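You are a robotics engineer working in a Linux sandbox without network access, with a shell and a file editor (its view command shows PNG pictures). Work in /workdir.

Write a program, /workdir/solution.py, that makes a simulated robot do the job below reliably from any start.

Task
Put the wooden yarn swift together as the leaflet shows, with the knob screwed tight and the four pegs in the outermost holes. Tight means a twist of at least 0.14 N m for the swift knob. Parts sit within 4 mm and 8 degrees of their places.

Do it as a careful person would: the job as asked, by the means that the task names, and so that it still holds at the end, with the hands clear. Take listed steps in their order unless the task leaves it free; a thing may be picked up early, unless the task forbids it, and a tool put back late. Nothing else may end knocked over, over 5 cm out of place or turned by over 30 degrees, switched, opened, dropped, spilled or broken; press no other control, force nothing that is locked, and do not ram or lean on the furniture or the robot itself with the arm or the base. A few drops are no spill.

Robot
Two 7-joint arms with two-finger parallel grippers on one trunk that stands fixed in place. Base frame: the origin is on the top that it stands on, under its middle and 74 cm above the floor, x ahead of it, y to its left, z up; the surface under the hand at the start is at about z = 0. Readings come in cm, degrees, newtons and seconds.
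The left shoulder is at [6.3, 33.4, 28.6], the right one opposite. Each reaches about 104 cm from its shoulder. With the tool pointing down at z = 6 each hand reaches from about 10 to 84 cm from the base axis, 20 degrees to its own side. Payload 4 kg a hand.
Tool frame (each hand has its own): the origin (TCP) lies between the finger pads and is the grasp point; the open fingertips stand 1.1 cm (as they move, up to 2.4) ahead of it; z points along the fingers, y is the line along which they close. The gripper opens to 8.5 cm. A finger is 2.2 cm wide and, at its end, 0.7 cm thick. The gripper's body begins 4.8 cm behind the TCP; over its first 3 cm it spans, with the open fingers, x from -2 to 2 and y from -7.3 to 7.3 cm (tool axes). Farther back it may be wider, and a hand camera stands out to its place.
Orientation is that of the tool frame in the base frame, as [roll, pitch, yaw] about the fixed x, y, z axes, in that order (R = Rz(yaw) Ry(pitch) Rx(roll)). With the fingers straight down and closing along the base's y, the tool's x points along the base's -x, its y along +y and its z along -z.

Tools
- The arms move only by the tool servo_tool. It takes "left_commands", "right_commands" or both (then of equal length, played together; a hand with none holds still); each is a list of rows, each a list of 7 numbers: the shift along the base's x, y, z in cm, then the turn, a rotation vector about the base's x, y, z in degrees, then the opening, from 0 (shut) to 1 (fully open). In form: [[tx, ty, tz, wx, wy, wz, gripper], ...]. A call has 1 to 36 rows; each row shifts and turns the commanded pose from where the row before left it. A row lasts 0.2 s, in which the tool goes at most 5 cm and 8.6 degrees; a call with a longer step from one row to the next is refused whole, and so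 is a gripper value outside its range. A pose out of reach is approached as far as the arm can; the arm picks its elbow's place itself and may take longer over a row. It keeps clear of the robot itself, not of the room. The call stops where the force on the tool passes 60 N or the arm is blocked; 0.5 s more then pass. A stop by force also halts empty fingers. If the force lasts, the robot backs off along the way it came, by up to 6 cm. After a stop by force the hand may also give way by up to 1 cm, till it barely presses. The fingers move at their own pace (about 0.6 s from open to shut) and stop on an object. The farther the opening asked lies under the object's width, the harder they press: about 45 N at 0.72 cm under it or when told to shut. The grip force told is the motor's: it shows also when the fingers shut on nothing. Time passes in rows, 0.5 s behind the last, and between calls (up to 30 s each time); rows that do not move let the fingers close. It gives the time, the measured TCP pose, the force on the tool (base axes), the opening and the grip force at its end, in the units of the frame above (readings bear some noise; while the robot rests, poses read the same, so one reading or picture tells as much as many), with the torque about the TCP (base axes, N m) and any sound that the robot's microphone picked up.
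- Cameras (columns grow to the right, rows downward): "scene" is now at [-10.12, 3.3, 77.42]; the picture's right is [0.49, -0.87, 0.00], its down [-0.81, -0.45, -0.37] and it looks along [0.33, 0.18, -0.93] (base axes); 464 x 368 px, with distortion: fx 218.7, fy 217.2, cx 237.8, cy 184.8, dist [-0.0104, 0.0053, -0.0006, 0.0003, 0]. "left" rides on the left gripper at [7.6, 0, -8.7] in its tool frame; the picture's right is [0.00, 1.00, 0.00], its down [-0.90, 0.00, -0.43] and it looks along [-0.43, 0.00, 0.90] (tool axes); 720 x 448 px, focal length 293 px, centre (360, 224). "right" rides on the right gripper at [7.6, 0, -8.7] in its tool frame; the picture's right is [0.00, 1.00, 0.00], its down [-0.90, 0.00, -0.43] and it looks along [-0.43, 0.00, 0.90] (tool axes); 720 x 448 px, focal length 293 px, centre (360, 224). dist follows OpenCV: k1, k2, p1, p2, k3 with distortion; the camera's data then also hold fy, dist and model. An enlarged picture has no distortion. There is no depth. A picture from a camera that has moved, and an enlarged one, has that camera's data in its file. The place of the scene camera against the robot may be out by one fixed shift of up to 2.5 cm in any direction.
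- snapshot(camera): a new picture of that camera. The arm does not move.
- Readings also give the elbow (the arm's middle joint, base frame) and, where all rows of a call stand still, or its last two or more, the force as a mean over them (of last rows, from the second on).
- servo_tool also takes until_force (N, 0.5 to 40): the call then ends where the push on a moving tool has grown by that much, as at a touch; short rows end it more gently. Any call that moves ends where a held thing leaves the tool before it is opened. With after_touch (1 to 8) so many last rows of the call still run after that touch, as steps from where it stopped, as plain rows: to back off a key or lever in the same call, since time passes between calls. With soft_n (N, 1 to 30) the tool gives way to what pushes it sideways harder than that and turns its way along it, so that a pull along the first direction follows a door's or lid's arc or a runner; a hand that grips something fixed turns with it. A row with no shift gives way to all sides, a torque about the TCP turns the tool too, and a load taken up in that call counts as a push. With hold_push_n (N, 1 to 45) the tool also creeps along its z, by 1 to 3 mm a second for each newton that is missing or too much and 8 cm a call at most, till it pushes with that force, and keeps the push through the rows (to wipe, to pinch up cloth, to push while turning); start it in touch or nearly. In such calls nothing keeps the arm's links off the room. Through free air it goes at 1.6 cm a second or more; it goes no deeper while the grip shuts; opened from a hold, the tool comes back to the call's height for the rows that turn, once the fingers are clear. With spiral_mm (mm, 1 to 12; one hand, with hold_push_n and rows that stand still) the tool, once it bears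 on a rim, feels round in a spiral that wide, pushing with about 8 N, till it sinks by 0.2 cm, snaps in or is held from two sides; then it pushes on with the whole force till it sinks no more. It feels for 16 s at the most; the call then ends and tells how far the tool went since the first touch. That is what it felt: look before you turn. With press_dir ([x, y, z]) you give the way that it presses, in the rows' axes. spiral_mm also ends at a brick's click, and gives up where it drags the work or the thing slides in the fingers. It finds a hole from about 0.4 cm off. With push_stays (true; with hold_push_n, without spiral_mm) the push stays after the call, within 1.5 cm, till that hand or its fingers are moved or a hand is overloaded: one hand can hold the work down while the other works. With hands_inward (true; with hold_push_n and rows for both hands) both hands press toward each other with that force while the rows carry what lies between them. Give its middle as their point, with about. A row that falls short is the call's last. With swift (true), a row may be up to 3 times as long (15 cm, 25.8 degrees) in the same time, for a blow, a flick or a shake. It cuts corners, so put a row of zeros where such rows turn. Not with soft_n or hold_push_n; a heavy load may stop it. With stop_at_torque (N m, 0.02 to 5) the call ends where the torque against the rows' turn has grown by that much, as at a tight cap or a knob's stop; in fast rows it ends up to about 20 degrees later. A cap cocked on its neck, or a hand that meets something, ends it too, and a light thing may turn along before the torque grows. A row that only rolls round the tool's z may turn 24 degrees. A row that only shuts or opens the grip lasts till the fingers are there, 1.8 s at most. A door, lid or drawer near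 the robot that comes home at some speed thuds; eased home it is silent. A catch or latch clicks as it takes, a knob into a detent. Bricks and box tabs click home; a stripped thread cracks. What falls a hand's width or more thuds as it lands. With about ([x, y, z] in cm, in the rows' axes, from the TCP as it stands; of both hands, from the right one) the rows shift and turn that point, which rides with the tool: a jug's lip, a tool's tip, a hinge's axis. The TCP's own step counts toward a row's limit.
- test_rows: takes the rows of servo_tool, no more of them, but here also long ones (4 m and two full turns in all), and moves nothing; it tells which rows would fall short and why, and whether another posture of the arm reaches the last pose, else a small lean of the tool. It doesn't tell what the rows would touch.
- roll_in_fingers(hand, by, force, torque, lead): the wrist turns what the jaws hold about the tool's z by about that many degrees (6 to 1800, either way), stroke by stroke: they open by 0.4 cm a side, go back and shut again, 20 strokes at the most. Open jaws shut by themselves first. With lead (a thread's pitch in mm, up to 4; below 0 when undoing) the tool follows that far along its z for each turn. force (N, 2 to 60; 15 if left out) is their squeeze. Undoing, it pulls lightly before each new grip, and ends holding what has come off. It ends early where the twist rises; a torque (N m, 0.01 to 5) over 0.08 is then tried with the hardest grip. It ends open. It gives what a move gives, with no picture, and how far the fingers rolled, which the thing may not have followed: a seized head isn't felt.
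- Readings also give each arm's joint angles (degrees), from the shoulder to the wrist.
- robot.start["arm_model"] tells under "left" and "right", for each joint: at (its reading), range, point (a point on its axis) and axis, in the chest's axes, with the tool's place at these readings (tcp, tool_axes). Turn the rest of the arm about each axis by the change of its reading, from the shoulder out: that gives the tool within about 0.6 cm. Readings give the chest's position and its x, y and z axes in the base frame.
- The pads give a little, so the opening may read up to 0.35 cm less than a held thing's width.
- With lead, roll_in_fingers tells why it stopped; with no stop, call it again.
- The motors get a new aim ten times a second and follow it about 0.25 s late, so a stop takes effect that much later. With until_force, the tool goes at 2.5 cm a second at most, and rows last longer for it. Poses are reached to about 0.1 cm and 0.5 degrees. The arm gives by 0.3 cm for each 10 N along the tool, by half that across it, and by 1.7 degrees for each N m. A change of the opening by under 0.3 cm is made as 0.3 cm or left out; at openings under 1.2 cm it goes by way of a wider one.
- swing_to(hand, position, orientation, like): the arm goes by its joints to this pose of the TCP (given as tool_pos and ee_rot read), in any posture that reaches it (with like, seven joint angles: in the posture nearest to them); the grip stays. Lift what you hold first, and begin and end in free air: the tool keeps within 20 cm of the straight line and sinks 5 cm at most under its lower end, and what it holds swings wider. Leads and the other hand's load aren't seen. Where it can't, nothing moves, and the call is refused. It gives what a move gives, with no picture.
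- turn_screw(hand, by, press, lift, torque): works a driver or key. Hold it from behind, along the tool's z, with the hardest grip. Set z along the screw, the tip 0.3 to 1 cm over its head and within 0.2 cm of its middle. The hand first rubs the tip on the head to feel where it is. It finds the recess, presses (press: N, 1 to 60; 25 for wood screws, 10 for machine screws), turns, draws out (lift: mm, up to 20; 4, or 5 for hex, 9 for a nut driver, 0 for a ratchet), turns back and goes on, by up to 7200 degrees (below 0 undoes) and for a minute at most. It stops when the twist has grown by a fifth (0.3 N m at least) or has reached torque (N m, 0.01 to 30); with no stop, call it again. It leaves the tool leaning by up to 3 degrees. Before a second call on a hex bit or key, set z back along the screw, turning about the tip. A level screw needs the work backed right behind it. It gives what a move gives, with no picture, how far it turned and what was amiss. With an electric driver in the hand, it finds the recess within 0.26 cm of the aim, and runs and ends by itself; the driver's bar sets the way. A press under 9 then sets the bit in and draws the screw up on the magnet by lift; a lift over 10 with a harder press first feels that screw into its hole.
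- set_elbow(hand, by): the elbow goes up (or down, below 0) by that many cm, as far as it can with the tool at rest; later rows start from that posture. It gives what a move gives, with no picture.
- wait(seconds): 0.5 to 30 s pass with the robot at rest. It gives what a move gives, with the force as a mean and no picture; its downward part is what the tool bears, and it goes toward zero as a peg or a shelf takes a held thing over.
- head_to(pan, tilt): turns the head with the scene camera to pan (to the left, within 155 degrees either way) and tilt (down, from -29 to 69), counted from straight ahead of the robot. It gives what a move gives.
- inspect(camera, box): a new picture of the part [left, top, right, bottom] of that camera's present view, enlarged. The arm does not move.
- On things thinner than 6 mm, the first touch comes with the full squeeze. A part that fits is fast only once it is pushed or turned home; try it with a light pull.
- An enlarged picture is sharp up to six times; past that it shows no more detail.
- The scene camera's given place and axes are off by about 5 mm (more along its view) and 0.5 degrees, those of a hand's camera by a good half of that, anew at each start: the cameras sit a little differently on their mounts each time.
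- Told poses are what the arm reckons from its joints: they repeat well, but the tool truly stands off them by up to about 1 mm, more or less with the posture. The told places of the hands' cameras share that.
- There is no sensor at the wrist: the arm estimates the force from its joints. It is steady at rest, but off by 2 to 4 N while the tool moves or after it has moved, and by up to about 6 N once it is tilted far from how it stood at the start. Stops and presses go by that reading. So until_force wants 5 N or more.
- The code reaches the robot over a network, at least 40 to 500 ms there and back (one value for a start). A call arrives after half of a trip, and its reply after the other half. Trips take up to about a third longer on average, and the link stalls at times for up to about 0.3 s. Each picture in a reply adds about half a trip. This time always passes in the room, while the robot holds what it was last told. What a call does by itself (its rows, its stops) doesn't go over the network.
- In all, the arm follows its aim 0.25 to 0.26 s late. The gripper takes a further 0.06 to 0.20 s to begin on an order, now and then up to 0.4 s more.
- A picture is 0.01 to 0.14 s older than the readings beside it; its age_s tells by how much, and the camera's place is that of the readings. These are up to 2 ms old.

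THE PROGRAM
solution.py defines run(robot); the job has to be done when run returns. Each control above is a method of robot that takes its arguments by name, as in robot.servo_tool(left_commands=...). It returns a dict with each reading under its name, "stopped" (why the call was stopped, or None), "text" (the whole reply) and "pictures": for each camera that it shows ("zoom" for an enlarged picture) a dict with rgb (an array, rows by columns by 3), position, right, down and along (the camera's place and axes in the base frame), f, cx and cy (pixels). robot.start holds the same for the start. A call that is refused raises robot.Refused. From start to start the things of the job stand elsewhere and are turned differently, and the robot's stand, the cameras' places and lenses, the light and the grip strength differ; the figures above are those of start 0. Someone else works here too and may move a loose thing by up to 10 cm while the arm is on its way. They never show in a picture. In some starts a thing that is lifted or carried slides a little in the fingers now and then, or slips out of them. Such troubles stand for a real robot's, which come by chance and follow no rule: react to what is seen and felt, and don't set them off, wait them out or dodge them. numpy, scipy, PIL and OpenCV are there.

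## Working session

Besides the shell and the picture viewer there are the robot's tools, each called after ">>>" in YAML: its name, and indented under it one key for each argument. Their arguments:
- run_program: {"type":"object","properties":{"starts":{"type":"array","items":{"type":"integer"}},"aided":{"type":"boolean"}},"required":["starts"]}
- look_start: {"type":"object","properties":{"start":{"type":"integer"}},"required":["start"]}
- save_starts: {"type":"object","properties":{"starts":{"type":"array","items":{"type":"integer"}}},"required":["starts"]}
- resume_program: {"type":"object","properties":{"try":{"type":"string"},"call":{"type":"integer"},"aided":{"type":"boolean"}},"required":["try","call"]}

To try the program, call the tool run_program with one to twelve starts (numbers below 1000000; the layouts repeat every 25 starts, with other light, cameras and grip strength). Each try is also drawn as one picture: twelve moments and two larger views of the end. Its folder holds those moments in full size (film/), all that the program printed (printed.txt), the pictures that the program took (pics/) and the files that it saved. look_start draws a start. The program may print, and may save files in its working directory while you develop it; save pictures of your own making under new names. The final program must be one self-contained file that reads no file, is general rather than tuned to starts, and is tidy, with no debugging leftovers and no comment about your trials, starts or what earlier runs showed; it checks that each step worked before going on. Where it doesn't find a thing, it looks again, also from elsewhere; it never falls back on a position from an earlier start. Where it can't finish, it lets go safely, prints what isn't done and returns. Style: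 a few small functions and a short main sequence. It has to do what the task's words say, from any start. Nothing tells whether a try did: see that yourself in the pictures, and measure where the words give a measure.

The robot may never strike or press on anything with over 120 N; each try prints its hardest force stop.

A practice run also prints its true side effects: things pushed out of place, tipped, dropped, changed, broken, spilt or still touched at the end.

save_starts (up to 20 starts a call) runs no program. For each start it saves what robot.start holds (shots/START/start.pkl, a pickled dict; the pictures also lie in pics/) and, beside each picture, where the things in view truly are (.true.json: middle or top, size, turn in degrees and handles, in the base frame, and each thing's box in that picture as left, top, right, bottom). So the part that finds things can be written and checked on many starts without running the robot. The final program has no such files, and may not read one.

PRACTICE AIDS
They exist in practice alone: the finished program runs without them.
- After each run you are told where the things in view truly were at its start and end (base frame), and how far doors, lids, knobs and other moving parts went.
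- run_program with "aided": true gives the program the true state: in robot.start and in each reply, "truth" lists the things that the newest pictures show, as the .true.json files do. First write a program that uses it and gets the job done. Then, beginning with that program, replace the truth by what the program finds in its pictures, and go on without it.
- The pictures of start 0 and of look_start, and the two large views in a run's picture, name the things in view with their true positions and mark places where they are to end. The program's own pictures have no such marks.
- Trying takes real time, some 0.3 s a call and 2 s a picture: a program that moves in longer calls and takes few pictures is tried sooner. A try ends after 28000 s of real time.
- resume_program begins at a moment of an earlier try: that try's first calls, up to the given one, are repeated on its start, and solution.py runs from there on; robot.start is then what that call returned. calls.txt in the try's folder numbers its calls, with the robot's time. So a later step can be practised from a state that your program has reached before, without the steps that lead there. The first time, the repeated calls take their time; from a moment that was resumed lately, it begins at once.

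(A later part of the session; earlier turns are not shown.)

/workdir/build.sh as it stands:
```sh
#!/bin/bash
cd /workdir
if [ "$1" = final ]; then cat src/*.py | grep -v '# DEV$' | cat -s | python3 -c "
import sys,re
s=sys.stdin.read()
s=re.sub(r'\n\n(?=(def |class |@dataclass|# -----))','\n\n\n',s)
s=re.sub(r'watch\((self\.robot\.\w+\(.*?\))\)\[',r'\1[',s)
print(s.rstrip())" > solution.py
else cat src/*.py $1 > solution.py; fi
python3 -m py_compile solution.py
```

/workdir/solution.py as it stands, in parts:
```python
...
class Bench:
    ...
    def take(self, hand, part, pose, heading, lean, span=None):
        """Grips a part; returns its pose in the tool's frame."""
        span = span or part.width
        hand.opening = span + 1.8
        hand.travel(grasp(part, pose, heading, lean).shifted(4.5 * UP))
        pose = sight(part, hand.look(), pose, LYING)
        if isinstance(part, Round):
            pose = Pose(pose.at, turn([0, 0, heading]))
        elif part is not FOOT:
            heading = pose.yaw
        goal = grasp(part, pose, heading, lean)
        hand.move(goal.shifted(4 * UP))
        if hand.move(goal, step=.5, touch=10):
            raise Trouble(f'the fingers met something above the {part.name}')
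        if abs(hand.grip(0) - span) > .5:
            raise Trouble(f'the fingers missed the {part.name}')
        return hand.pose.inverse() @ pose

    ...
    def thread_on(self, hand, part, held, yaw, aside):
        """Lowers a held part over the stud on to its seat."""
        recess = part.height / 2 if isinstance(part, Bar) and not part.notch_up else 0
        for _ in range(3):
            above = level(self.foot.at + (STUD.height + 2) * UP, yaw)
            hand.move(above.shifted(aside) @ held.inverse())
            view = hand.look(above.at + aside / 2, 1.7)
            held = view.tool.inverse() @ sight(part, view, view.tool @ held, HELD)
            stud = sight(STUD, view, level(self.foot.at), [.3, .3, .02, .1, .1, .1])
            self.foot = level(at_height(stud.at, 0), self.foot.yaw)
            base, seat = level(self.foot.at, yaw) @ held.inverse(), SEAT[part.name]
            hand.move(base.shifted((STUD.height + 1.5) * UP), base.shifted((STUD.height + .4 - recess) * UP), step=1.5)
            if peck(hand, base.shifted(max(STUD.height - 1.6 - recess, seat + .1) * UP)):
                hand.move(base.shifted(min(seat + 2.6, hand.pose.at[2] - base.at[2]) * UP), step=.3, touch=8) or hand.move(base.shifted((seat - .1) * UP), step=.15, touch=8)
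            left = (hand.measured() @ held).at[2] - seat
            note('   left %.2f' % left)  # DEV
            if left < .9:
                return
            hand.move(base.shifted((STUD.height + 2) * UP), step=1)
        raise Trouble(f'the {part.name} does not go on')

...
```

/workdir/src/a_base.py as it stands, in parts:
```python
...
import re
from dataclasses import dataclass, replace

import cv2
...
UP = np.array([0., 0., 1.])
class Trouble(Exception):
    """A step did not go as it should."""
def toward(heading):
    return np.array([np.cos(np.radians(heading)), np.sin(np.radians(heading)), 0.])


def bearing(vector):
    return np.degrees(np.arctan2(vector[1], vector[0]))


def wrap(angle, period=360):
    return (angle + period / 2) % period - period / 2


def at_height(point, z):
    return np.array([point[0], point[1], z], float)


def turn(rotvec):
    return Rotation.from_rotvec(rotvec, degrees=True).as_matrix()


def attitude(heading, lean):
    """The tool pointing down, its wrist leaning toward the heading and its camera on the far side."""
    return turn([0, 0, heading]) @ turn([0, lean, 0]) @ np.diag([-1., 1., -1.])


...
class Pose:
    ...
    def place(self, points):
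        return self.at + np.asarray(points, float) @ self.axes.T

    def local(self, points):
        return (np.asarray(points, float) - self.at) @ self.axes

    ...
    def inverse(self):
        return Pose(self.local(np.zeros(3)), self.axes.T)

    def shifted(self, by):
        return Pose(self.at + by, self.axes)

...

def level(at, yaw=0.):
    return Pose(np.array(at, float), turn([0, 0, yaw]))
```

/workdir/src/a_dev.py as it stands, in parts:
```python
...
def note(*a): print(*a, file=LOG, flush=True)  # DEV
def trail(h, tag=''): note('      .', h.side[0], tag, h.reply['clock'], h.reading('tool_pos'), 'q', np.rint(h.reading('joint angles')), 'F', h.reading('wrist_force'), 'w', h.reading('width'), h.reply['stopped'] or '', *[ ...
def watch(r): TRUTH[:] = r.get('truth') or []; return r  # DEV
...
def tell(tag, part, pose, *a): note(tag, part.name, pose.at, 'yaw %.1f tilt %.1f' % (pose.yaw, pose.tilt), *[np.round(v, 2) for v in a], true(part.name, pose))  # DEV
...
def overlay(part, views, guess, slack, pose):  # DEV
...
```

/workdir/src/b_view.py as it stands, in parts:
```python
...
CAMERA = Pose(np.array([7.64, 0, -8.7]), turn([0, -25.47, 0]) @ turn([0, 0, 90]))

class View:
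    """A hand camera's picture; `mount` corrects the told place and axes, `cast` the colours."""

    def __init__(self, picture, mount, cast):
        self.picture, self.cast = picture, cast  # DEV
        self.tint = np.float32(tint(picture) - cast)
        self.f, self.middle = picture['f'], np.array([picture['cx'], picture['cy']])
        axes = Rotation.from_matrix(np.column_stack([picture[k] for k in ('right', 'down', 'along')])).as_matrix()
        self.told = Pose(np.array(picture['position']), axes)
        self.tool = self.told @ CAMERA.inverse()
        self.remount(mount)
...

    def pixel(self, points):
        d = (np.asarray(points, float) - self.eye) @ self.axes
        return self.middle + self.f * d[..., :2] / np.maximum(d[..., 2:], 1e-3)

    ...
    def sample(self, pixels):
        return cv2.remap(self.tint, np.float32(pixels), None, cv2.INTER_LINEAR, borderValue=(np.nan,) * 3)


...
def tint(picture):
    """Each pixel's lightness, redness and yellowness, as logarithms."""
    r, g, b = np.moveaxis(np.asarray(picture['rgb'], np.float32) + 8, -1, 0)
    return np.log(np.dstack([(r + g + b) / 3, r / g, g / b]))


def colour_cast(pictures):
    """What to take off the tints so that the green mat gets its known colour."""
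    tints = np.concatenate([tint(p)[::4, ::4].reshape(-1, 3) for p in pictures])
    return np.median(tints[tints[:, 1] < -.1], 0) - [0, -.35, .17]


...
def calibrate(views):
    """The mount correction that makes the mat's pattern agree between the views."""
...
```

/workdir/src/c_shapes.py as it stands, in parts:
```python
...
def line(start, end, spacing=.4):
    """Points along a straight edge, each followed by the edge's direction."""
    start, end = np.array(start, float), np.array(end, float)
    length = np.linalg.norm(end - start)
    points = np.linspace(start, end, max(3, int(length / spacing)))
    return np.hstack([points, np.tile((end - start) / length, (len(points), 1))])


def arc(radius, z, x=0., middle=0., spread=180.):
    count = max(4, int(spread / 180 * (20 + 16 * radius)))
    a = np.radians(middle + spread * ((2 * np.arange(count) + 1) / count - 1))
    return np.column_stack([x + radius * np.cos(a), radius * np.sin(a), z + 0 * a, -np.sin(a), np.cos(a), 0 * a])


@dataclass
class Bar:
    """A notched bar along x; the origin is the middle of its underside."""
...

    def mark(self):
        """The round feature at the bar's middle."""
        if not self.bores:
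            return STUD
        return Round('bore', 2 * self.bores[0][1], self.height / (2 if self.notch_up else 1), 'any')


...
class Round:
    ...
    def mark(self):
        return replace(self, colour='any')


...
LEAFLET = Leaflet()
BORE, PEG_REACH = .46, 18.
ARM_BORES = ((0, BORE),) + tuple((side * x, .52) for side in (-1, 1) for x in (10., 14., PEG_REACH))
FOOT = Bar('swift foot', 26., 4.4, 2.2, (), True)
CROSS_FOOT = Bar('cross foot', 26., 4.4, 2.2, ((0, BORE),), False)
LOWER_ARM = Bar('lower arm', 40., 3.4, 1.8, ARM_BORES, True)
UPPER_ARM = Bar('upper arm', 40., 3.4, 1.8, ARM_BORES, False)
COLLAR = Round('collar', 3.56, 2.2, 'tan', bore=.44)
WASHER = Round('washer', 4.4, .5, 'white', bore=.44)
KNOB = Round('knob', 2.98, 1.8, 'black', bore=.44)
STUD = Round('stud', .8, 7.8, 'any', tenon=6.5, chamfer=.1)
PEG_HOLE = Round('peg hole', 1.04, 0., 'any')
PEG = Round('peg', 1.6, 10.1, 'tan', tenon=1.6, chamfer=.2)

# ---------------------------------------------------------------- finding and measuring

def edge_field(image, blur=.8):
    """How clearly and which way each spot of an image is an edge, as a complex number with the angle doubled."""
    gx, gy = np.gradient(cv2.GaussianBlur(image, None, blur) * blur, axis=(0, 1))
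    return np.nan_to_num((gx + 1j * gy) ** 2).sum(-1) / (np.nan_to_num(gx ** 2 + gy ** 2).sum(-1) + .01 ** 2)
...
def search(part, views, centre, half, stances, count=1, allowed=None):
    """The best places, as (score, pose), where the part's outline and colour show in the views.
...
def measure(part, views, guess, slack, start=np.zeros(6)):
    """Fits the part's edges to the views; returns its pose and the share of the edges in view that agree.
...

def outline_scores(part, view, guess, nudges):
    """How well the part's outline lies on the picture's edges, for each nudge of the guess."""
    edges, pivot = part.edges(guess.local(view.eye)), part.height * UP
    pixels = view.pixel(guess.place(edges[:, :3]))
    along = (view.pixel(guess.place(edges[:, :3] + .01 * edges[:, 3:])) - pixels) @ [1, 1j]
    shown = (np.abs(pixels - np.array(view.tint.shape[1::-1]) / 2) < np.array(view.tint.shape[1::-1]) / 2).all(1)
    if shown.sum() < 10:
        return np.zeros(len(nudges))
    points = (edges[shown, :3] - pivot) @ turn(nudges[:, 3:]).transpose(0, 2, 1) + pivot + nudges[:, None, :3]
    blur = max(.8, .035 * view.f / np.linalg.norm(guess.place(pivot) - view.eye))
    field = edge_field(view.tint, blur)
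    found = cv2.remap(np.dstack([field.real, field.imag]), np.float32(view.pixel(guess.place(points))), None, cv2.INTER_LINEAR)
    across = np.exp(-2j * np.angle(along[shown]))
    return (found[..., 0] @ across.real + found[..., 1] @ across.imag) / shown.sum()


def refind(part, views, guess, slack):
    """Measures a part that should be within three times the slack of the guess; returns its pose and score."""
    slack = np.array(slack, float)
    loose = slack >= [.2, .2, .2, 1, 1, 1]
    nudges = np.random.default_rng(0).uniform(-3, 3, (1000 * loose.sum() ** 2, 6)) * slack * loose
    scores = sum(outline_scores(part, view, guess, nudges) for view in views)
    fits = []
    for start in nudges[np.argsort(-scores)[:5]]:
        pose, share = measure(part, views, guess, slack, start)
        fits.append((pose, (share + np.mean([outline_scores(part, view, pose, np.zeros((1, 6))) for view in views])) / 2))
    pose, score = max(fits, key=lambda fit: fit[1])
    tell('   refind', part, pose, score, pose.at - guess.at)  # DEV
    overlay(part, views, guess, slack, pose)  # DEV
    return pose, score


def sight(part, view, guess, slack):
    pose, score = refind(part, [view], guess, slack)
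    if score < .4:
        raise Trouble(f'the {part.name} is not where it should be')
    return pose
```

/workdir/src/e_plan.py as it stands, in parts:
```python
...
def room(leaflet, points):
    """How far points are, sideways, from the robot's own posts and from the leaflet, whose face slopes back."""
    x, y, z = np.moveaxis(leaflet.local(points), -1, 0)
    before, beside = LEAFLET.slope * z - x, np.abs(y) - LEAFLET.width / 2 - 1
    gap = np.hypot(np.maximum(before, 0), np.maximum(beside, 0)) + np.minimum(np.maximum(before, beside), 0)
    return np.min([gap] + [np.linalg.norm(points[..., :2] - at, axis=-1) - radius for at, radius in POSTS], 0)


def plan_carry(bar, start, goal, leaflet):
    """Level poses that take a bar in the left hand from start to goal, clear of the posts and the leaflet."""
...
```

View /workdir/pics/a.png

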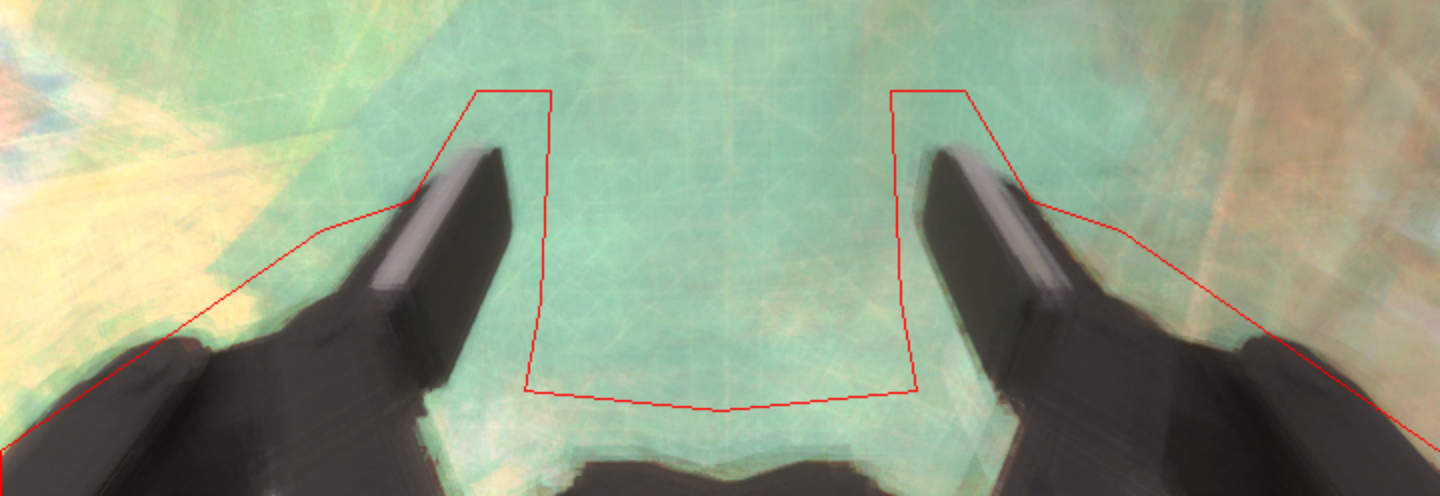

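```bash
cd /workdir && cp -r src src_old1 && python3 - <<'E'
s=open('src/b_view.py').read()
s=s.replace('''

class View:''','''
OPEN_FINGER = np.array([(0, 448), (0, 405), (70, 360), (130, 355), (228, 266), (258, 266), (264, 320), (222, 405),
                        (232, 440), (285, 420), (360, 420), (360, 448)])


class View:''')
s=s.replace('''    def pixel(self, points):''','''    def without_fingers(self):
        """Blanks the wide-open fingers in a whole picture."""
        for outline in (OPEN_FINGER, OPEN_FINGER * [-1, 1] + [720, 0]):
            cv2.fillPoly(self.tint, [np.int32(outline)], (np.nan,) * 3)
        return self

    def pixel(self, points):''')
open('src/b_view.py','w').write(s)

s=open('src/c_shapes.py').read()
i=s.index("    def mark(self):\n        \"\"\"The round feature"); j=s.index("@dataclass\nclass Round")
s=s[:i]+'''    def notch(self):
        """The upper edges of a notch that faces up."""
        b = self.width / 2
        return np.vstack([line([x, .2 - b, self.height], [x, b - .2, self.height], .15) for x in (-b, b)])

    def bulk(self):
        a, b = self.length / 2, self.width / 2
        return np.vstack([line([-a, y, self.height], [a, y, self.height], 1)[:, :3] for y in (-b, 0, b)])


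'''+s[j:]
s=s.replace('''    def mark(self):
        return replace(self, colour='any')
''','''    def bulk(self):
        return np.vstack([arc(self.width / 2, z)[::4, :3] for z in np.arange(self.height, 0, -1)])
''')
s=s.replace('''def outline_scores(part, view, guess, nudges):
    """How well the part's outline lies on the picture's edges, for each nudge of the guess."""
    edges, pivot = part.edges(guess.local(view.eye)), part.height * UP
''','''def edge_scores(part, edges, view, guess, nudges=np.zeros((1, 6))):
    """How well edges of the part lie on those of the picture, for each nudge of the guess."""
    pivot = part.height * UP
''')
s=s.replace('''    shown = (np.abs(pixels - np.array(view.tint.shape[1::-1]) / 2) < np.array(view.tint.shape[1::-1]) / 2).all(1)
    if shown.sum() < 10:''','''    shown = np.isfinite(view.sample(pixels[None])[0, :, 0])
    if shown.sum() < 10:''')
i=s.index('def refind(')
s=s[:i]+'''def refind(part, views, guess, slack):
    """Measures a part that should be within three times the slack of the guess; returns (score, pose)."""
    def scores(pose, *nudges):
        return np.mean([edge_scores(part, part.edges(pose.local(v.eye)), v, pose, *nudges) for v in views], 0)

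    slack = np.array(slack, float)
    loose = slack >= [.2, .2, .2, 1, 1, 1]
    nudges = np.random.default_rng(0).uniform(-3, 3, (1000 * loose.sum() ** 2, 6)) * slack * loose
    fits = [measure(part, views, guess, slack, start) for start in nudges[np.argsort(-scores(guess, nudges))[:5]]]
    score, pose = max((((share + scores(pose)[0]) / 2, pose) for pose, share in fits), key=lambda fit: fit[0])
    tell('   refind', part, pose, score, pose.at - guess.at)  # DEV
    overlay(part, views, guess, slack, pose)  # DEV
    return score, pose


def sight(part, view, guess, slack):
    score, pose = refind(part, [view], guess, slack)
    if score < SURE:
        raise Trouble(f'the {part.name} is not where it was expected')
    return pose


def right_way_up(part, views, pose):
    if not isinstance(part, Bar):
        return True
    return (np.mean([edge_scores(part, part.notch(), view, pose) for view in views]) > .25) == part.notch_up
'''
s=s.replace('''# ---------------------------------------------------------------- finding and measuring
''','''# ---------------------------------------------------------------- finding and measuring

SURE = .45

''')
open('src/c_shapes.py','w').write(s)
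s=open('src/a_base.py').read()
s=s.replace("import dataclass, replace\n","import dataclass\n")
open('src/a_base.py','w').write(s)
E
cat > src/d_hand.py <<'E'

# ---------------------------------------------------------------- the hands

def tool(at, heading, lean):
    return Pose(np.array(at, float), attitude(heading, lean))


TRAVEL_HEIGHT = 20.5
SHOULDER = {'left': np.array([6., 33.4, 28.6]), 'right': np.array([6., -33.4, 28.6])}
POSTURE = {'left': [-60, 35, -55, 105, 35, 75, 150], 'right': [10, 35, -50, 105, 25, 70, 140]}
UNFOLD = {'left': tool([30, 42, 36], 25, 15), 'right': tool([26, -25, 34], 30, 15)}
REST = {'left': tool([28, 56, 22], 25, 22), 'right': tool([27, -26, 22], 25, 20)}
SURVEY = {'left': [tool([26, 50, 24], 20, 22), tool([29, 40, 18], 55, 22),
                   tool([27, 20, 22], -10, 22), tool([27, 16, 15], -45, 25)],
          'right': [tool([22, -12, 25], 45, 20), tool([27, -3, 24], -10, 15),
                    tool([27, 7, 24], 90, 10), tool([27, 13, 15], 30, 25)]}


class Hand:
    """One arm with its gripper and camera.

    `pose` is where the next rows count from; `load` is the part in the fingers and `held` its pose in the tool's frame.
    """

    def __init__(self, robot, side):
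        self.robot, self.side, self.reply = robot, side, robot.start
        self.pose, self.opening = self.measured(), 8.5
        self.mount, self.cast = np.zeros(6), np.zeros(3)
        self.load = self.held = None

    def call(self, control, **arguments):
        try:
            self.reply = getattr(self.robot, control)(**arguments)
        except self.robot.Refused as refusal:
            raise Trouble(f'{self.side} hand: {refusal}') from None
        trail(self, control)  # DEV
        return self.reply['stopped'] or ''

    def reading(self, name):
        return np.array(self.reply[f'{self.side}_{name}'], float)

    def measured(self):
        angles = self.reading('ee_rot')
        return Pose(self.reading('tool_pos'), Rotation.from_euler('xyz', angles, degrees=True).as_matrix())

    def rows(self, path, step, swivel):
        rows = []
        for start, end in zip([self.pose, *path], path):
            shift, spin = end.at - start.at, spin_between(start, end)
            count = int(np.ceil(max(np.linalg.norm(shift) / step, np.linalg.norm(spin) / swivel, 1e-6)))
            rows += [[*map(float, shift / count), *map(float, spin / count), self.opening / 8.5]] * count
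        return rows

    def reaches(self, *path):
        text = self.robot.test_rows(**{self.side + '_commands': self.rows(path, 99, 99)})['text']
        if 'short' in text: note('   unreachable', path[-1].at, text[:200])  # DEV
        return 'short' not in text

    def move(self, *path, step=4., touch=None):
        """Goes through the poses; with `touch` it stops at that force and tells whether it did."""
        rows = self.rows(path, step, 8.)
        for first in range(0, len(rows), 36):
            stopped = self.call('servo_tool', **{self.side + '_commands': rows[first:first + 36]},
                                **({'until_force': touch} if touch else {}))
            if 'as much as was asked' in stopped:
                self.follow(rows[:first + int(re.search(r'row (\d+)', stopped)[1])])
                return True
            if stopped or any('out of reach' in key for key in self.reply):
                self.pose = self.measured()
                raise Trouble(f'{self.side} hand: ' + (stopped or 'out of reach'))
        aimed, got = path[-1], self.measured()  # half of the miss is made good by the next move; the rest is chance
        self.pose = Pose((aimed.at + got.at) / 2, turn(spin_between(aimed, got) / 2) @ aimed.axes)
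        return False

    def follow(self, rows):
        """Books rows that a touch cut short: the commanded pose lies on the last one's line, level with the tool."""
        for row in np.array(rows):
            self.pose = Pose(self.pose.at + row[:3], turn(row[3:6]) @ self.pose.axes)
        way = row[:3] / (np.linalg.norm(row[:3]) + 1e-9)
        self.pose = self.pose.shifted(way * (way @ (self.measured().at - self.pose.at)))

    def route(self, *path):
        """The way up, across and down to the last of the poses."""
        return [Pose(at_height(p.at, max(p.at[2], TRAVEL_HEIGHT)), p.axes) for p in (self.pose, *path)] + [path[-1]]

    def travel(self, *path):
        self.move(*self.route(*path))

    def tool_for(self, pose):
        """The tool's pose that puts the load at that pose."""
        return pose @ self.held.inverse()

    def carry(self, *path, **how):
        return self.move(*map(self.tool_for, path), **how)

    def load_pose(self):
        return self.measured() @ self.held

    def swing(self, goal):
        """Goes to a pose in the arm's most comfortable posture."""
        angles = Rotation.from_matrix(goal.axes).as_euler('xyz', degrees=True)
        self.call('swing_to', hand=self.side, position=goal.at.tolist(), orientation=angles.tolist(),
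                  like=POSTURE[self.side])
        self.pose = self.measured()

    def rest(self):
        self.travel(REST[self.side])
        self.swing(REST[self.side])

    def grip(self, opening):
        self.opening = float(np.clip(opening, 0, 8.5))
        self.move(self.pose)
        return float(self.reading('width'))

    def release(self):
        """Opens a little and draws the fingers up, off the part."""
        self.load = None
        self.grip(self.reading('width') + 1.8)
        self.move(self.pose.shifted(4 * UP), step=2)

    def look(self, at=None, times=1.7):
        """A picture, enlarged round a point if one is given."""
        if at is None:
            reply = self.robot.snapshot(camera=self.side)
        else:
            ray, half = (self.pose @ CAMERA).local(at), np.array([360, 224]) / times
            aim = np.clip(293 * ray[:2] / ray[2] + [360, 224], half, [720, 448] - half)
            reply = self.robot.inspect(camera=self.side, box=[int(v) for v in (*(aim - half), *(aim + half))])
        watch(reply)  # DEV
        return View(reply['pictures'][self.side if at is None else 'zoom'], self.mount, self.cast)

    def look_over(self, x, y, heading):
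        """Two pictures from above a stretch of the mat, a little apart."""
        self.grip(self.opening)
        views = []
        for side in (-1, 1):
            goal = tool([x + 1.5 * side, y + 4 * side, 23], heading, 20)
            if self.pose.at[2] < TRAVEL_HEIGHT - 1:
                self.move(self.route(goal)[0])
            self.opening = 8.5
            self.travel(goal)
            views.append(self.look().without_fingers())
        return views

    def survey(self):
        """Looks round from several places and checks the camera's colours and mount against the mat."""
        pictures = []
        for pose in SURVEY[self.side]:
            self.move(pose)
            pictures.append(self.robot.snapshot(camera=self.side)['pictures'][self.side])
        self.cast = colour_cast(pictures)
        views = [View(picture, self.mount, self.cast).without_fingers() for picture in pictures]
        self.mount = calibrate(views)
        note(self.side, 'mount', self.mount, calibrate.debug)  # DEV
        return views

E
sed -i '/self.grip(self.opening)/d' src/d_hand.py
python3 - <<'E'
s=open('/workdir/src/a_base.py').read()
s=s.replace('''def level(at''','''def spin_between(start, end):
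    return Rotation.from_matrix(end.axes @ start.axes.T).as_rotvec(degrees=True)


def level(at''')
open('/workdir/src/a_base.py','w').write(s)
s=open('/workdir/src/e_plan.py').read()
s+='''

def clearance(pose, opening, points):
    """Roughly how far the gripper and its camera stay from the points."""
    x, y, z = pose.local(points).T
    thick, wide = np.interp(z, [-8.5, -7.8, -2, -1], [4.5, 2, 2, 1.1]), np.interp(z, [-4.8, 0], [7.3, opening / 2 + 1.2])
    camera = np.linalg.norm(points - pose.place(CAMERA.at), axis=1) - 4
    return min(np.max([np.abs(x) - thick, np.abs(y) - wide, z - 2.4], 0).min(), camera.min())
'''
open('/workdir/src/e_plan.py','w').write(s)
E
cat > src/f_job.py <<'E'

# ---------------------------------------------------------------- the job

TRIES = 4
NEAR = [.5, .5, .03, .1, .1, 1.5]
PROPOSED = [.25, .25, .25, .1, .1, 1]
HELD = [.5, .05, .4, .3, 3, .3]
MIDDLE = (26, 15, -10)
ZONES = {'left': [(28, 50, 18), (27, 33, 0), MIDDLE], 'right': [(29, -12, 15), MIDDLE, (22, 0, 30)]}
RESTS = {'swift foot': [0], 'collar': [2.1, 0], 'washer': [2.9, 2.1, 0], 'knob': [2.1, 0], 'peg': [.5]}
SEAT = {'swift foot': 0., 'cross foot': 0., 'collar': 2.2, 'washer': 4.4, 'lower arm': 4.9, 'upper arm': 4.9,
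        'knob': 6.8, 'peg': 5.1}
YAW = {'cross foot': 90., 'upper arm': 90.}
MATE = {'cross foot': FOOT, 'upper arm': LOWER_ARM}


def grips(part, pose):
    """Ways to take a part, the best first, as (the part's pose turned to suit, the tool's pose)."""
    if part in (CROSS_FOOT, LOWER_ARM, UPPER_ARM):
        pose = Pose(pose.at, turn([0, 0, wrap(pose.yaw - 20, 180) + 20 - pose.yaw]) @ pose.axes)
        yield pose, tool(pose.at + (3.8 + part.width / 4) * toward(pose.yaw) + 2.85 * UP, pose.yaw, 22)
        return
    tips, leans, best = {'swift foot': (4.8, [0, 15], 45), 'collar': (.25, [37, 25, 15], 45), 'knob': (.4, [0, 15, 25], 10),
                         'washer': (max(-.45, .1 - pose.at[2]), [37, 25, 15], 45), 'peg': (6., [15, 25], 45)}[part.name]
    for lean in leans:
        for heading in sorted(range(-75, 106, 10), key=lambda h: abs(h - best)):
            above = tips + 2.3 * np.cos(np.radians(lean)) + 1.1 * np.sin(np.radians(lean))
            yield (pose if part is FOOT else level(pose.at, heading),
                   tool(pose.at + lean / 50 * toward(heading) + above * UP, heading, lean))


def peck(hand, goal, tries=14):
    """Lowers the load gently to the goal; where it catches, it is lifted a little and tried beside that spot."""
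    for k in range(tries):
        aim = goal.shifted(.035 * np.sqrt(k) * toward(137.5 * k))
        if k:
            hand.carry(Pose(at_height(aim.at, hand.load_pose().at[2] + .3), aim.axes))
        if not hand.carry(aim, step=.1, touch=5):
            note('   pecks', k)  # DEV
            return True
    return False


def line_up(hand, mark, pose, height, aside):
    """Holds the load beside the mark it goes to and measures both in one picture; returns it and the mark's pose."""
    hand.carry(pose.shifted(height * UP + aside))
    tops = hand.load_pose().place(hand.load.height * UP), pose.place(mark.height * UP)
    view = hand.look(np.mean(tops, 0))
    hand.held = view.tool.inverse() @ sight(hand.load, view, view.tool @ hand.held, HELD)
    return view, level(at_height(sight(mark, view, pose, [.4, .4, .02, .1, .1, .1]).at, pose.at[2]), pose.yaw)


class Bench:
    """The two hands, and what is known of the things on the mat."""

    def __init__(self, robot):
        self.left, self.right = Hand(robot, 'left'), Hand(robot, 'right')
        self.leaflet = self.foot = self.arms = self.source = None
        self.fitted, self.spare_pegs = [], []

    def hand_for(self, part):
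        return self.left if part in (CROSS_FOOT, LOWER_ARM, UPPER_ARM) else self.right

    def look_round(self):
        for hand in self.left, self.right:
            hand.move(Pose(at_height(hand.pose.at, 39), hand.pose.axes))
        for hand in self.left, self.right:
            hand.swing(UNFOLD[hand.side])
        views = self.left.survey()
        self.left.rest()
        views += self.right.survey()
        score, self.leaflet = search(LEAFLET, views, [42, 15], 36, [level([0, 0, 0], a) for a in range(-45, 45)])[0]
        tell('found', LEAFLET, self.leaflet, score)  # DEV

    def spot(self, part, views):
        """Where the views show such a part, other than on the swift; the surest first."""
        def apart(spots):
            return (np.abs(self.foot.local(spots))[..., :2] > [13, 2.5]).any(-1) if self.fitted else spots[..., 2] == 0

        yaws = range(-90, 90, 2) if isinstance(part, Bar) else [0]
        stances = [level([0, 0, z], yaw) for z in RESTS.get(part.name, [.8, 0]) for yaw in yaws]
        proposals = search(part, views, (views[0].eye + views[1].eye) / 2, 28, stances, 5 if part is PEG else 3, apart)
        note('   proposals', part.name, [(round(float(s), 2), p.at) for s, p in proposals])  # DEV
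        found = [refind(part, views, pose, PROPOSED) for score, pose in proposals if score > .25]
        return [pose for score, pose in sorted(found, key=lambda f: -f[0]) if score > SURE and right_way_up(part, views, pose)]

    def find(self, part):
        hand = self.hand_for(part)
        for zone in ([MIDDLE] if part is FOOT else []) + ZONES[hand.side]:
            views = hand.look_over(*zone)
            if zone is ZONES['right'][0]:
                self.spare_pegs = self.spot(PEG, views)
            found = self.spare_pegs if part is PEG and zone is ZONES['right'][0] else self.spot(part, views)
            if found:
                return found[0]
        raise Trouble(f'the {part.name} is nowhere to be seen')

    def obstacles(self, taken):
        """Points on the leaflet and on the parts other than the one at `taken`."""
        face = [[LEAFLET.slope * z, y, z] for z in range(0, 27, 2) for y in range(-21, 22, 2)]
        things = self.fitted + [(PEG, pose) for pose in self.spare_pegs]
        return np.vstack([self.leaflet.place(face)] + [pose.place(part.bulk()) for part, pose in things
                                                       if np.linalg.norm((pose.at - taken.at)[:2]) > 1])

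    def take(self, part, pose):
        """Grips a part in the best way that is clear and in reach."""
        hand, span = self.hand_for(part), STUD.width if part is FOOT else part.width
        opening, points = span + 1.8, self.obstacles(pose)
        for pose, goal in grips(part, pose):
            if min(clearance(goal.shifted(z * UP), opening, points) for z in (0, 3, 6)) > .7 and hand.reaches(*hand.route(goal)):
                break
        else:
            raise Trouble(f'the {part.name} is out of reach')
        note('   grip', part.name, 'heading %.0f lean %.0f' % (wrap(bearing(goal.axes[:, 1]) - 90), 180 - goal.tilt))  # DEV
        hand.opening = opening
        hand.travel(goal.shifted(4.5 * UP))
        seen = sight(part, hand.look(), pose, NEAR)
        seen = level(seen.at, seen.yaw if isinstance(part, Bar) else pose.yaw)
        goal = seen @ pose.inverse() @ goal
        hand.move(goal.shifted(4 * UP))
        if hand.move(goal, step=.5, touch=10):
            raise Trouble(f'the fingers met something above the {part.name}')
        if abs(hand.grip(0) - span) > .5:
            raise Trouble(f'the fingers missed the {part.name}')
        hand.load, hand.held, self.source = part, hand.measured().inverse() @ seen, seen
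        return hand

    def set_down(self, hand, pose):
        hand.carry(pose.shifted(UP), step=2)
        hand.carry(pose.shifted(-.1 * UP), step=.2, touch=10)
        hand.release()

    def place_of(self, part):
        base = self.arms if part is UPPER_ARM else self.foot
        return level(at_height(self.foot.at, SEAT[part.name]), base.yaw + YAW.get(part.name, 0))

    def place_foot(self, part, place, pose):
        pose = pose or self.find(FOOT)
        pose = level(pose.at, wrap(pose.yaw - place.yaw, 180) + place.yaw)
        hand = self.take(FOOT, pose)
        hand.carry(self.source.shifted(.8 * UP), step=1)
        self.set_down(hand, place)

    def thread_on(self, part, place, pose):
        """Takes a part to the stud and lowers it on to its seat."""
        hand = self.take(part, pose or self.find(part))
        if isinstance(part, Bar):
            yaw = place.yaw
            aside = 3.6 * toward(yaw + 90)
            hand.carry(*plan_carry(part, self.source, level(place.at + aside, yaw), self.leaflet))
        else:
            yaw, aside = 45, 3.2 * toward(45)
            hand.travel(hand.tool_for(level(at_height(place.at + aside, 12), yaw)))
        recess = part.height / 2 if part.name in MATE else 0
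        for _ in range(3):
            view, base = line_up(hand, STUD, level(at_height(place.at, 0), yaw), STUD.height + 2, aside)
            if part.name in MATE:
                mate = MATE[part.name]
                base = level(base.at, sight(mate, view, level(at_height(base.at, SEAT[mate.name]), yaw - 90), [.03, .03, .03, .1, .1, 2]).yaw + 90)
            hand.carry(base.shifted((STUD.height + 1.5) * UP), step=1.5)
            hand.carry(base.shifted((STUD.height + .4 - recess) * UP), step=1.5)
            if peck(hand, base.shifted(max(STUD.height - 1.6 - recess, place.at[2] + .1) * UP)):
                caught = hand.carry(base.shifted(min(place.at[2] + 2.6, hand.load_pose().at[2]) * UP), step=.3, touch=8)
                caught or hand.carry(base.shifted((place.at[2] - .1) * UP), step=.15, touch=8)
            note('   left %.2f' % (hand.load_pose().at[2] - place.at[2]))  # DEV
            if hand.load_pose().at[2] < place.at[2] + .7:
                return hand.release()
            hand.carry(base.shifted((STUD.height + 2) * UP), step=1)
        raise Trouble(f'the {part.name} does not go on')

    def start_knob(self, place):
        """Sets the knob on the stud's tip, gripped from straight above."""
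        hand = self.take(KNOB, self.find(KNOB))
        if hand.pose.tilt < 177:
            spot = level(at_height(place.at, 0) + [11.5, -11.5, 0], 45)
            hand.travel(hand.tool_for(spot.shifted(2 * UP)))
            self.set_down(hand, spot)
            self.take(KNOB, spot)
        base, aside = level(at_height(place.at, 0), 45), 1.8 * toward(45)
        hand.travel(hand.tool_for(base.shifted(11 * UP + aside)))
        base = line_up(hand, STUD, base, STUD.height + 1.5, aside)[1]
        hand.held = Pose(hand.held.at, hand.pose.axes.T @ base.axes)
        for z in (1., .4):
            hand.carry(base.shifted((STUD.height + z) * UP))
        while hand.carry(base.shifted(place.at[2] * UP), step=.08, touch=5) and hand.load_pose().at[2] > STUD.height + .15:
            pass
        note('   knob touch', hand.load_pose().at)  # DEV
        hand.load = None

    def screw_knob(self, part, place, pose):
        """Screws the knob down while the left fingertips keep the foot from turning along."""
        hand, other = self.right, self.left
        if pose is None:
            self.start_knob(place)
        else:
            hand.opening = KNOB.width + 1.8
            hand.travel(tool(pose.at + 7 * UP, 45, 0))
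            hand.move(tool(pose.at + 2.7 * UP, 45, 0), step=.5, touch=10)
        axes = attitude(self.foot.yaw + 110, 42)
        brace = Pose(self.foot.place([-11.5, 2.45, 1.8]) - axes @ [1.1, .7, 2.4], axes)
        before = brace.shifted(2 * toward(self.foot.yaw + 110) + UP)
        other.opening = 0
        other.travel(before)
        other.move(brace, step=.5)
        for _ in range(6):
            stopped = hand.call('roll_in_fingers', hand=hand.side, by=1800, force=20, torque=.25, lead=1.25)
            note('   roll', hand.reply.get('fingers rolled'), stopped)  # DEV
            if stopped:
                break
        hand.pose, hand.opening = hand.measured(), KNOB.width + 1.8
        hand.move(hand.pose.shifted(6 * UP), step=1)
        other.move(before)
        other.rest()
        hand.move(tool(hand.pose.at + 3 * UP, hand.pose.yaw - 180, 0))
        hand.swing(tool([22, 8, 22], 20, 10))

    def insert_peg(self, part, place, pose):
        """Takes a peg to its hole; a peg that misses tips the loose arm and meets its stop early."""
        hand = self.take(PEG, pose or self.find(PEG))
        hand.move(hand.pose.shifted(2.5 * UP), step=1)
        hole = place.shifted(PEG.tenon * UP)
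        via = at_height((place.at + self.foot.at) / 2 if place.at[1] < self.foot.at[1] - 9 else self.foot.at, 12)
        points = self.obstacles(place)
        for heading in sorted(range(-75, 76, 15), key=lambda h: abs(h - np.interp(place.at[1], [15, 33], [30, -60]))):
            hole, aside = level(hole.at, heading), 2 * toward(heading)
            path = [hand.tool_for(p) for p in (level(via, heading), hole.shifted(3 * UP + aside))]
            low = hand.tool_for(hole.shifted(-3 * UP))
            if min(clearance(p, 3.4, points) for p in (path[-1], low)) > .7 and hand.reaches(*hand.route(*path), low):
                break
        else:
            raise Trouble('the hole is out of reach')
        hand.travel(*path)
        for k in range(8):
            hole = line_up(hand, PEG_HOLE, hole, 1.5, aside)[1]
            aim = hole.shifted(.03 * np.sqrt(k) * toward(137.5 * k))
            for z in (1., .35):
                hand.carry(aim.shifted(z * UP), step=1)
            note('   peg aim error', 10 * (hand.load_pose().at - aim.at)[:2])  # DEV
            hand.carry(aim.shifted(-2.4 * UP), step=.12, touch=5)
            note('   peg depth %.2f' % hand.load_pose().at[2], 10 * (hand.load_pose().at - aim.at)[:2])  # DEV
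            if hand.load_pose().at[2] < hole.at[2] - 2.1:
                hand.carry(aim.shifted(-PEG.tenon * UP), step=.3)
                return hand.release()
            hand.carry(aim.shifted(1.5 * UP), step=.5)
        raise Trouble('the peg does not go in')

    def look_at_place(self, part, place):
        """The part's pose if it is at or just over its place."""
        hand = self.hand_for(part)
        zone = MIDDLE if part is not PEG else (max(place.at[0] + 5, 14), min(place.at[1], 24), -20)
        views = hand.look_over(*zone)
        slack = {'peg': [.5, .5, .3, 4, 4, .1], 'swift foot': NEAR}.get(part.name, [.25, .25, .7, .3, .3, 3 if isinstance(part, Bar) else .1])
        score, pose = refind(part, views, place, slack)
        hand.rest()
        return pose if score > SURE else None

    def let_go(self):
        """Puts back whatever is still held, and takes the hands away."""
        for hand in self.right, self.left:
            if hand.load and hand.reading('width') > .4:
                if hand is self.left:
                    hand.carry(*plan_carry(hand.load, hand.load_pose(), self.source, self.leaflet))
                elif hand.load is not FOOT:
                    hand.travel(hand.tool_for(self.source.shifted(3 * UP)))
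                self.set_down(hand, self.source)
            hand.load = None
            if hand.pose.at[2] < TRAVEL_HEIGHT - 1:
                hand.release()
            hand.rest()

    def see_to(self, part, place, put_on):
        """Gets a part to its place, trying again until a look shows it sitting there; returns its pose."""
        pose = None
        for _ in range(TRIES):
            note('==', part.name)  # DEV
            try:
                put_on(part, place, pose)
            except Trouble as trouble:
                print(f'{trouble}; trying again')
                note('TROUBLE', trouble)  # DEV
                self.let_go()
            pose = self.look_at_place(part, place)
            if pose and abs(pose.at[2] - place.at[2]) < .3 and pose.tilt < 5:
                self.fitted.append((part, pose))
                return pose
            note('NOT SEATED')  # DEV
        raise Trouble(f'the {part.name} is not in its place')


def run(robot):
    bench = Bench(robot)
    bench.look_round()
    gap = room(bench.leaflet, np.array([26., 15.5, 5.]))
    bench.foot = bench.arms = bench.see_to(FOOT, level([np.clip(gap + 4, 16, 18), 15.5, 0], -90), bench.place_foot)
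    for part in CROSS_FOOT, COLLAR, WASHER, LOWER_ARM, UPPER_ARM, KNOB:
        pose = bench.see_to(part, bench.place_of(part), bench.screw_knob if part is KNOB else bench.thread_on)
        bench.foot = level(at_height(pose.at, 0), bench.foot.yaw)
        if part in (LOWER_ARM, UPPER_ARM):
            bench.arms = level(bench.foot.at, pose.yaw - YAW.get(part.name, 0))
    views = bench.right.look_over(*MIDDLE)
    arms = refind(UPPER_ARM, views, bench.place_of(UPPER_ARM), [.2, .2, .03, .1, .1, 4])[1]
    for angle in 90, 180, 0, -90:
        bench.see_to(PEG, level(at_height(arms.place(PEG_REACH * toward(angle)), SEAT['peg'])), bench.insert_peg)
E
python3 - <<'E'
s=open('/workdir/src/a_dev.py').read()
s=s.replace("h.side[0], tag,","h.side[0], tag[:5],")
open('/workdir/src/a_dev.py','w').write(s)
s=open('/workdir/src/c_shapes.py').read()
s=s.replace("@dataclass\nclass Bar","@dataclass(eq=False)\nclass Bar").replace("@dataclass\nclass Round","@dataclass(eq=False)\nclass Round")
open('/workdir/src/c_shapes.py','w').write(s)
E
./build.sh
```

```text
(no output)
```

>>> run_program:
  starts: [1]
  aided: true

```text
start 1: the program crashed; ended at 351 s after 194 calls; force stops 0; side effects: none; picture: runs/025_start1/film.png
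truly, at the start (base frame, cm): 
truly, at the end (base frame, cm): swift foot middle [18.1, 15.4, 3.9], turned -90.0 degrees; cross foot middle [18.1, 15.3, 1.1], turned 0.0 degrees; swift arm middle [18.3, 52.6, 1.7], turned 1.0 degrees; swift arm middle [18.2, 59.2, 1.7], turned 1.0 degrees; wooden collar middle [7.3, -12.4, 3.2], turned -102.0 degrees; nylon washer middle [10.1, -20.5, 3.2], turned -82.0 degrees; yarn peg middle [20.3, -10.9, 5.6], turned -82.0 degrees; yarn peg middle [25.7, -10.1, 5.6], turned -82.0 degrees; yarn peg middle [21.4, -18.9, 5.6], turned -82.0 degrees; yarn peg middle [26.9, -18.1, 5.6], turned -82.0 degrees; swift knob middle [14.4, -12.3, 3.0], turned -82.0 degrees; long parts board middle [18.3, 52.2, 0.4], turned -89.0 degrees; peg rack board middle [16.9, -15.5, 1.5], turned -82.0 degrees; yellow t-shirt middle [52.1, -42.2, -0.1], its own corners (two of the hem, then the upper outer ends) [[28.9, -25.9, 0.2], [28.9, -59.2, 0.2], [63.3, -60.4, -8.7], [63.6, -17.3, 0.3]], the middle of its top edge [72.4, -42.5, 0.2], 100% lying open
right hand: out of reach; trying again
right hand: out of reach; trying again
right hand: out of reach; trying again
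right hand: out of reach; trying again
Traceback (most recent call last):
  File "solution.py", line 983, in run
    pose = bench.see_to(part, bench.place_of(part), bench.screw_knob if part is KNOB else bench.thread_on)
  File "solution.py", line 974, in see_to
    raise Trouble(f'the {part.name} is not in its place')
<run_path>.Trouble: the collar is not in its place
```

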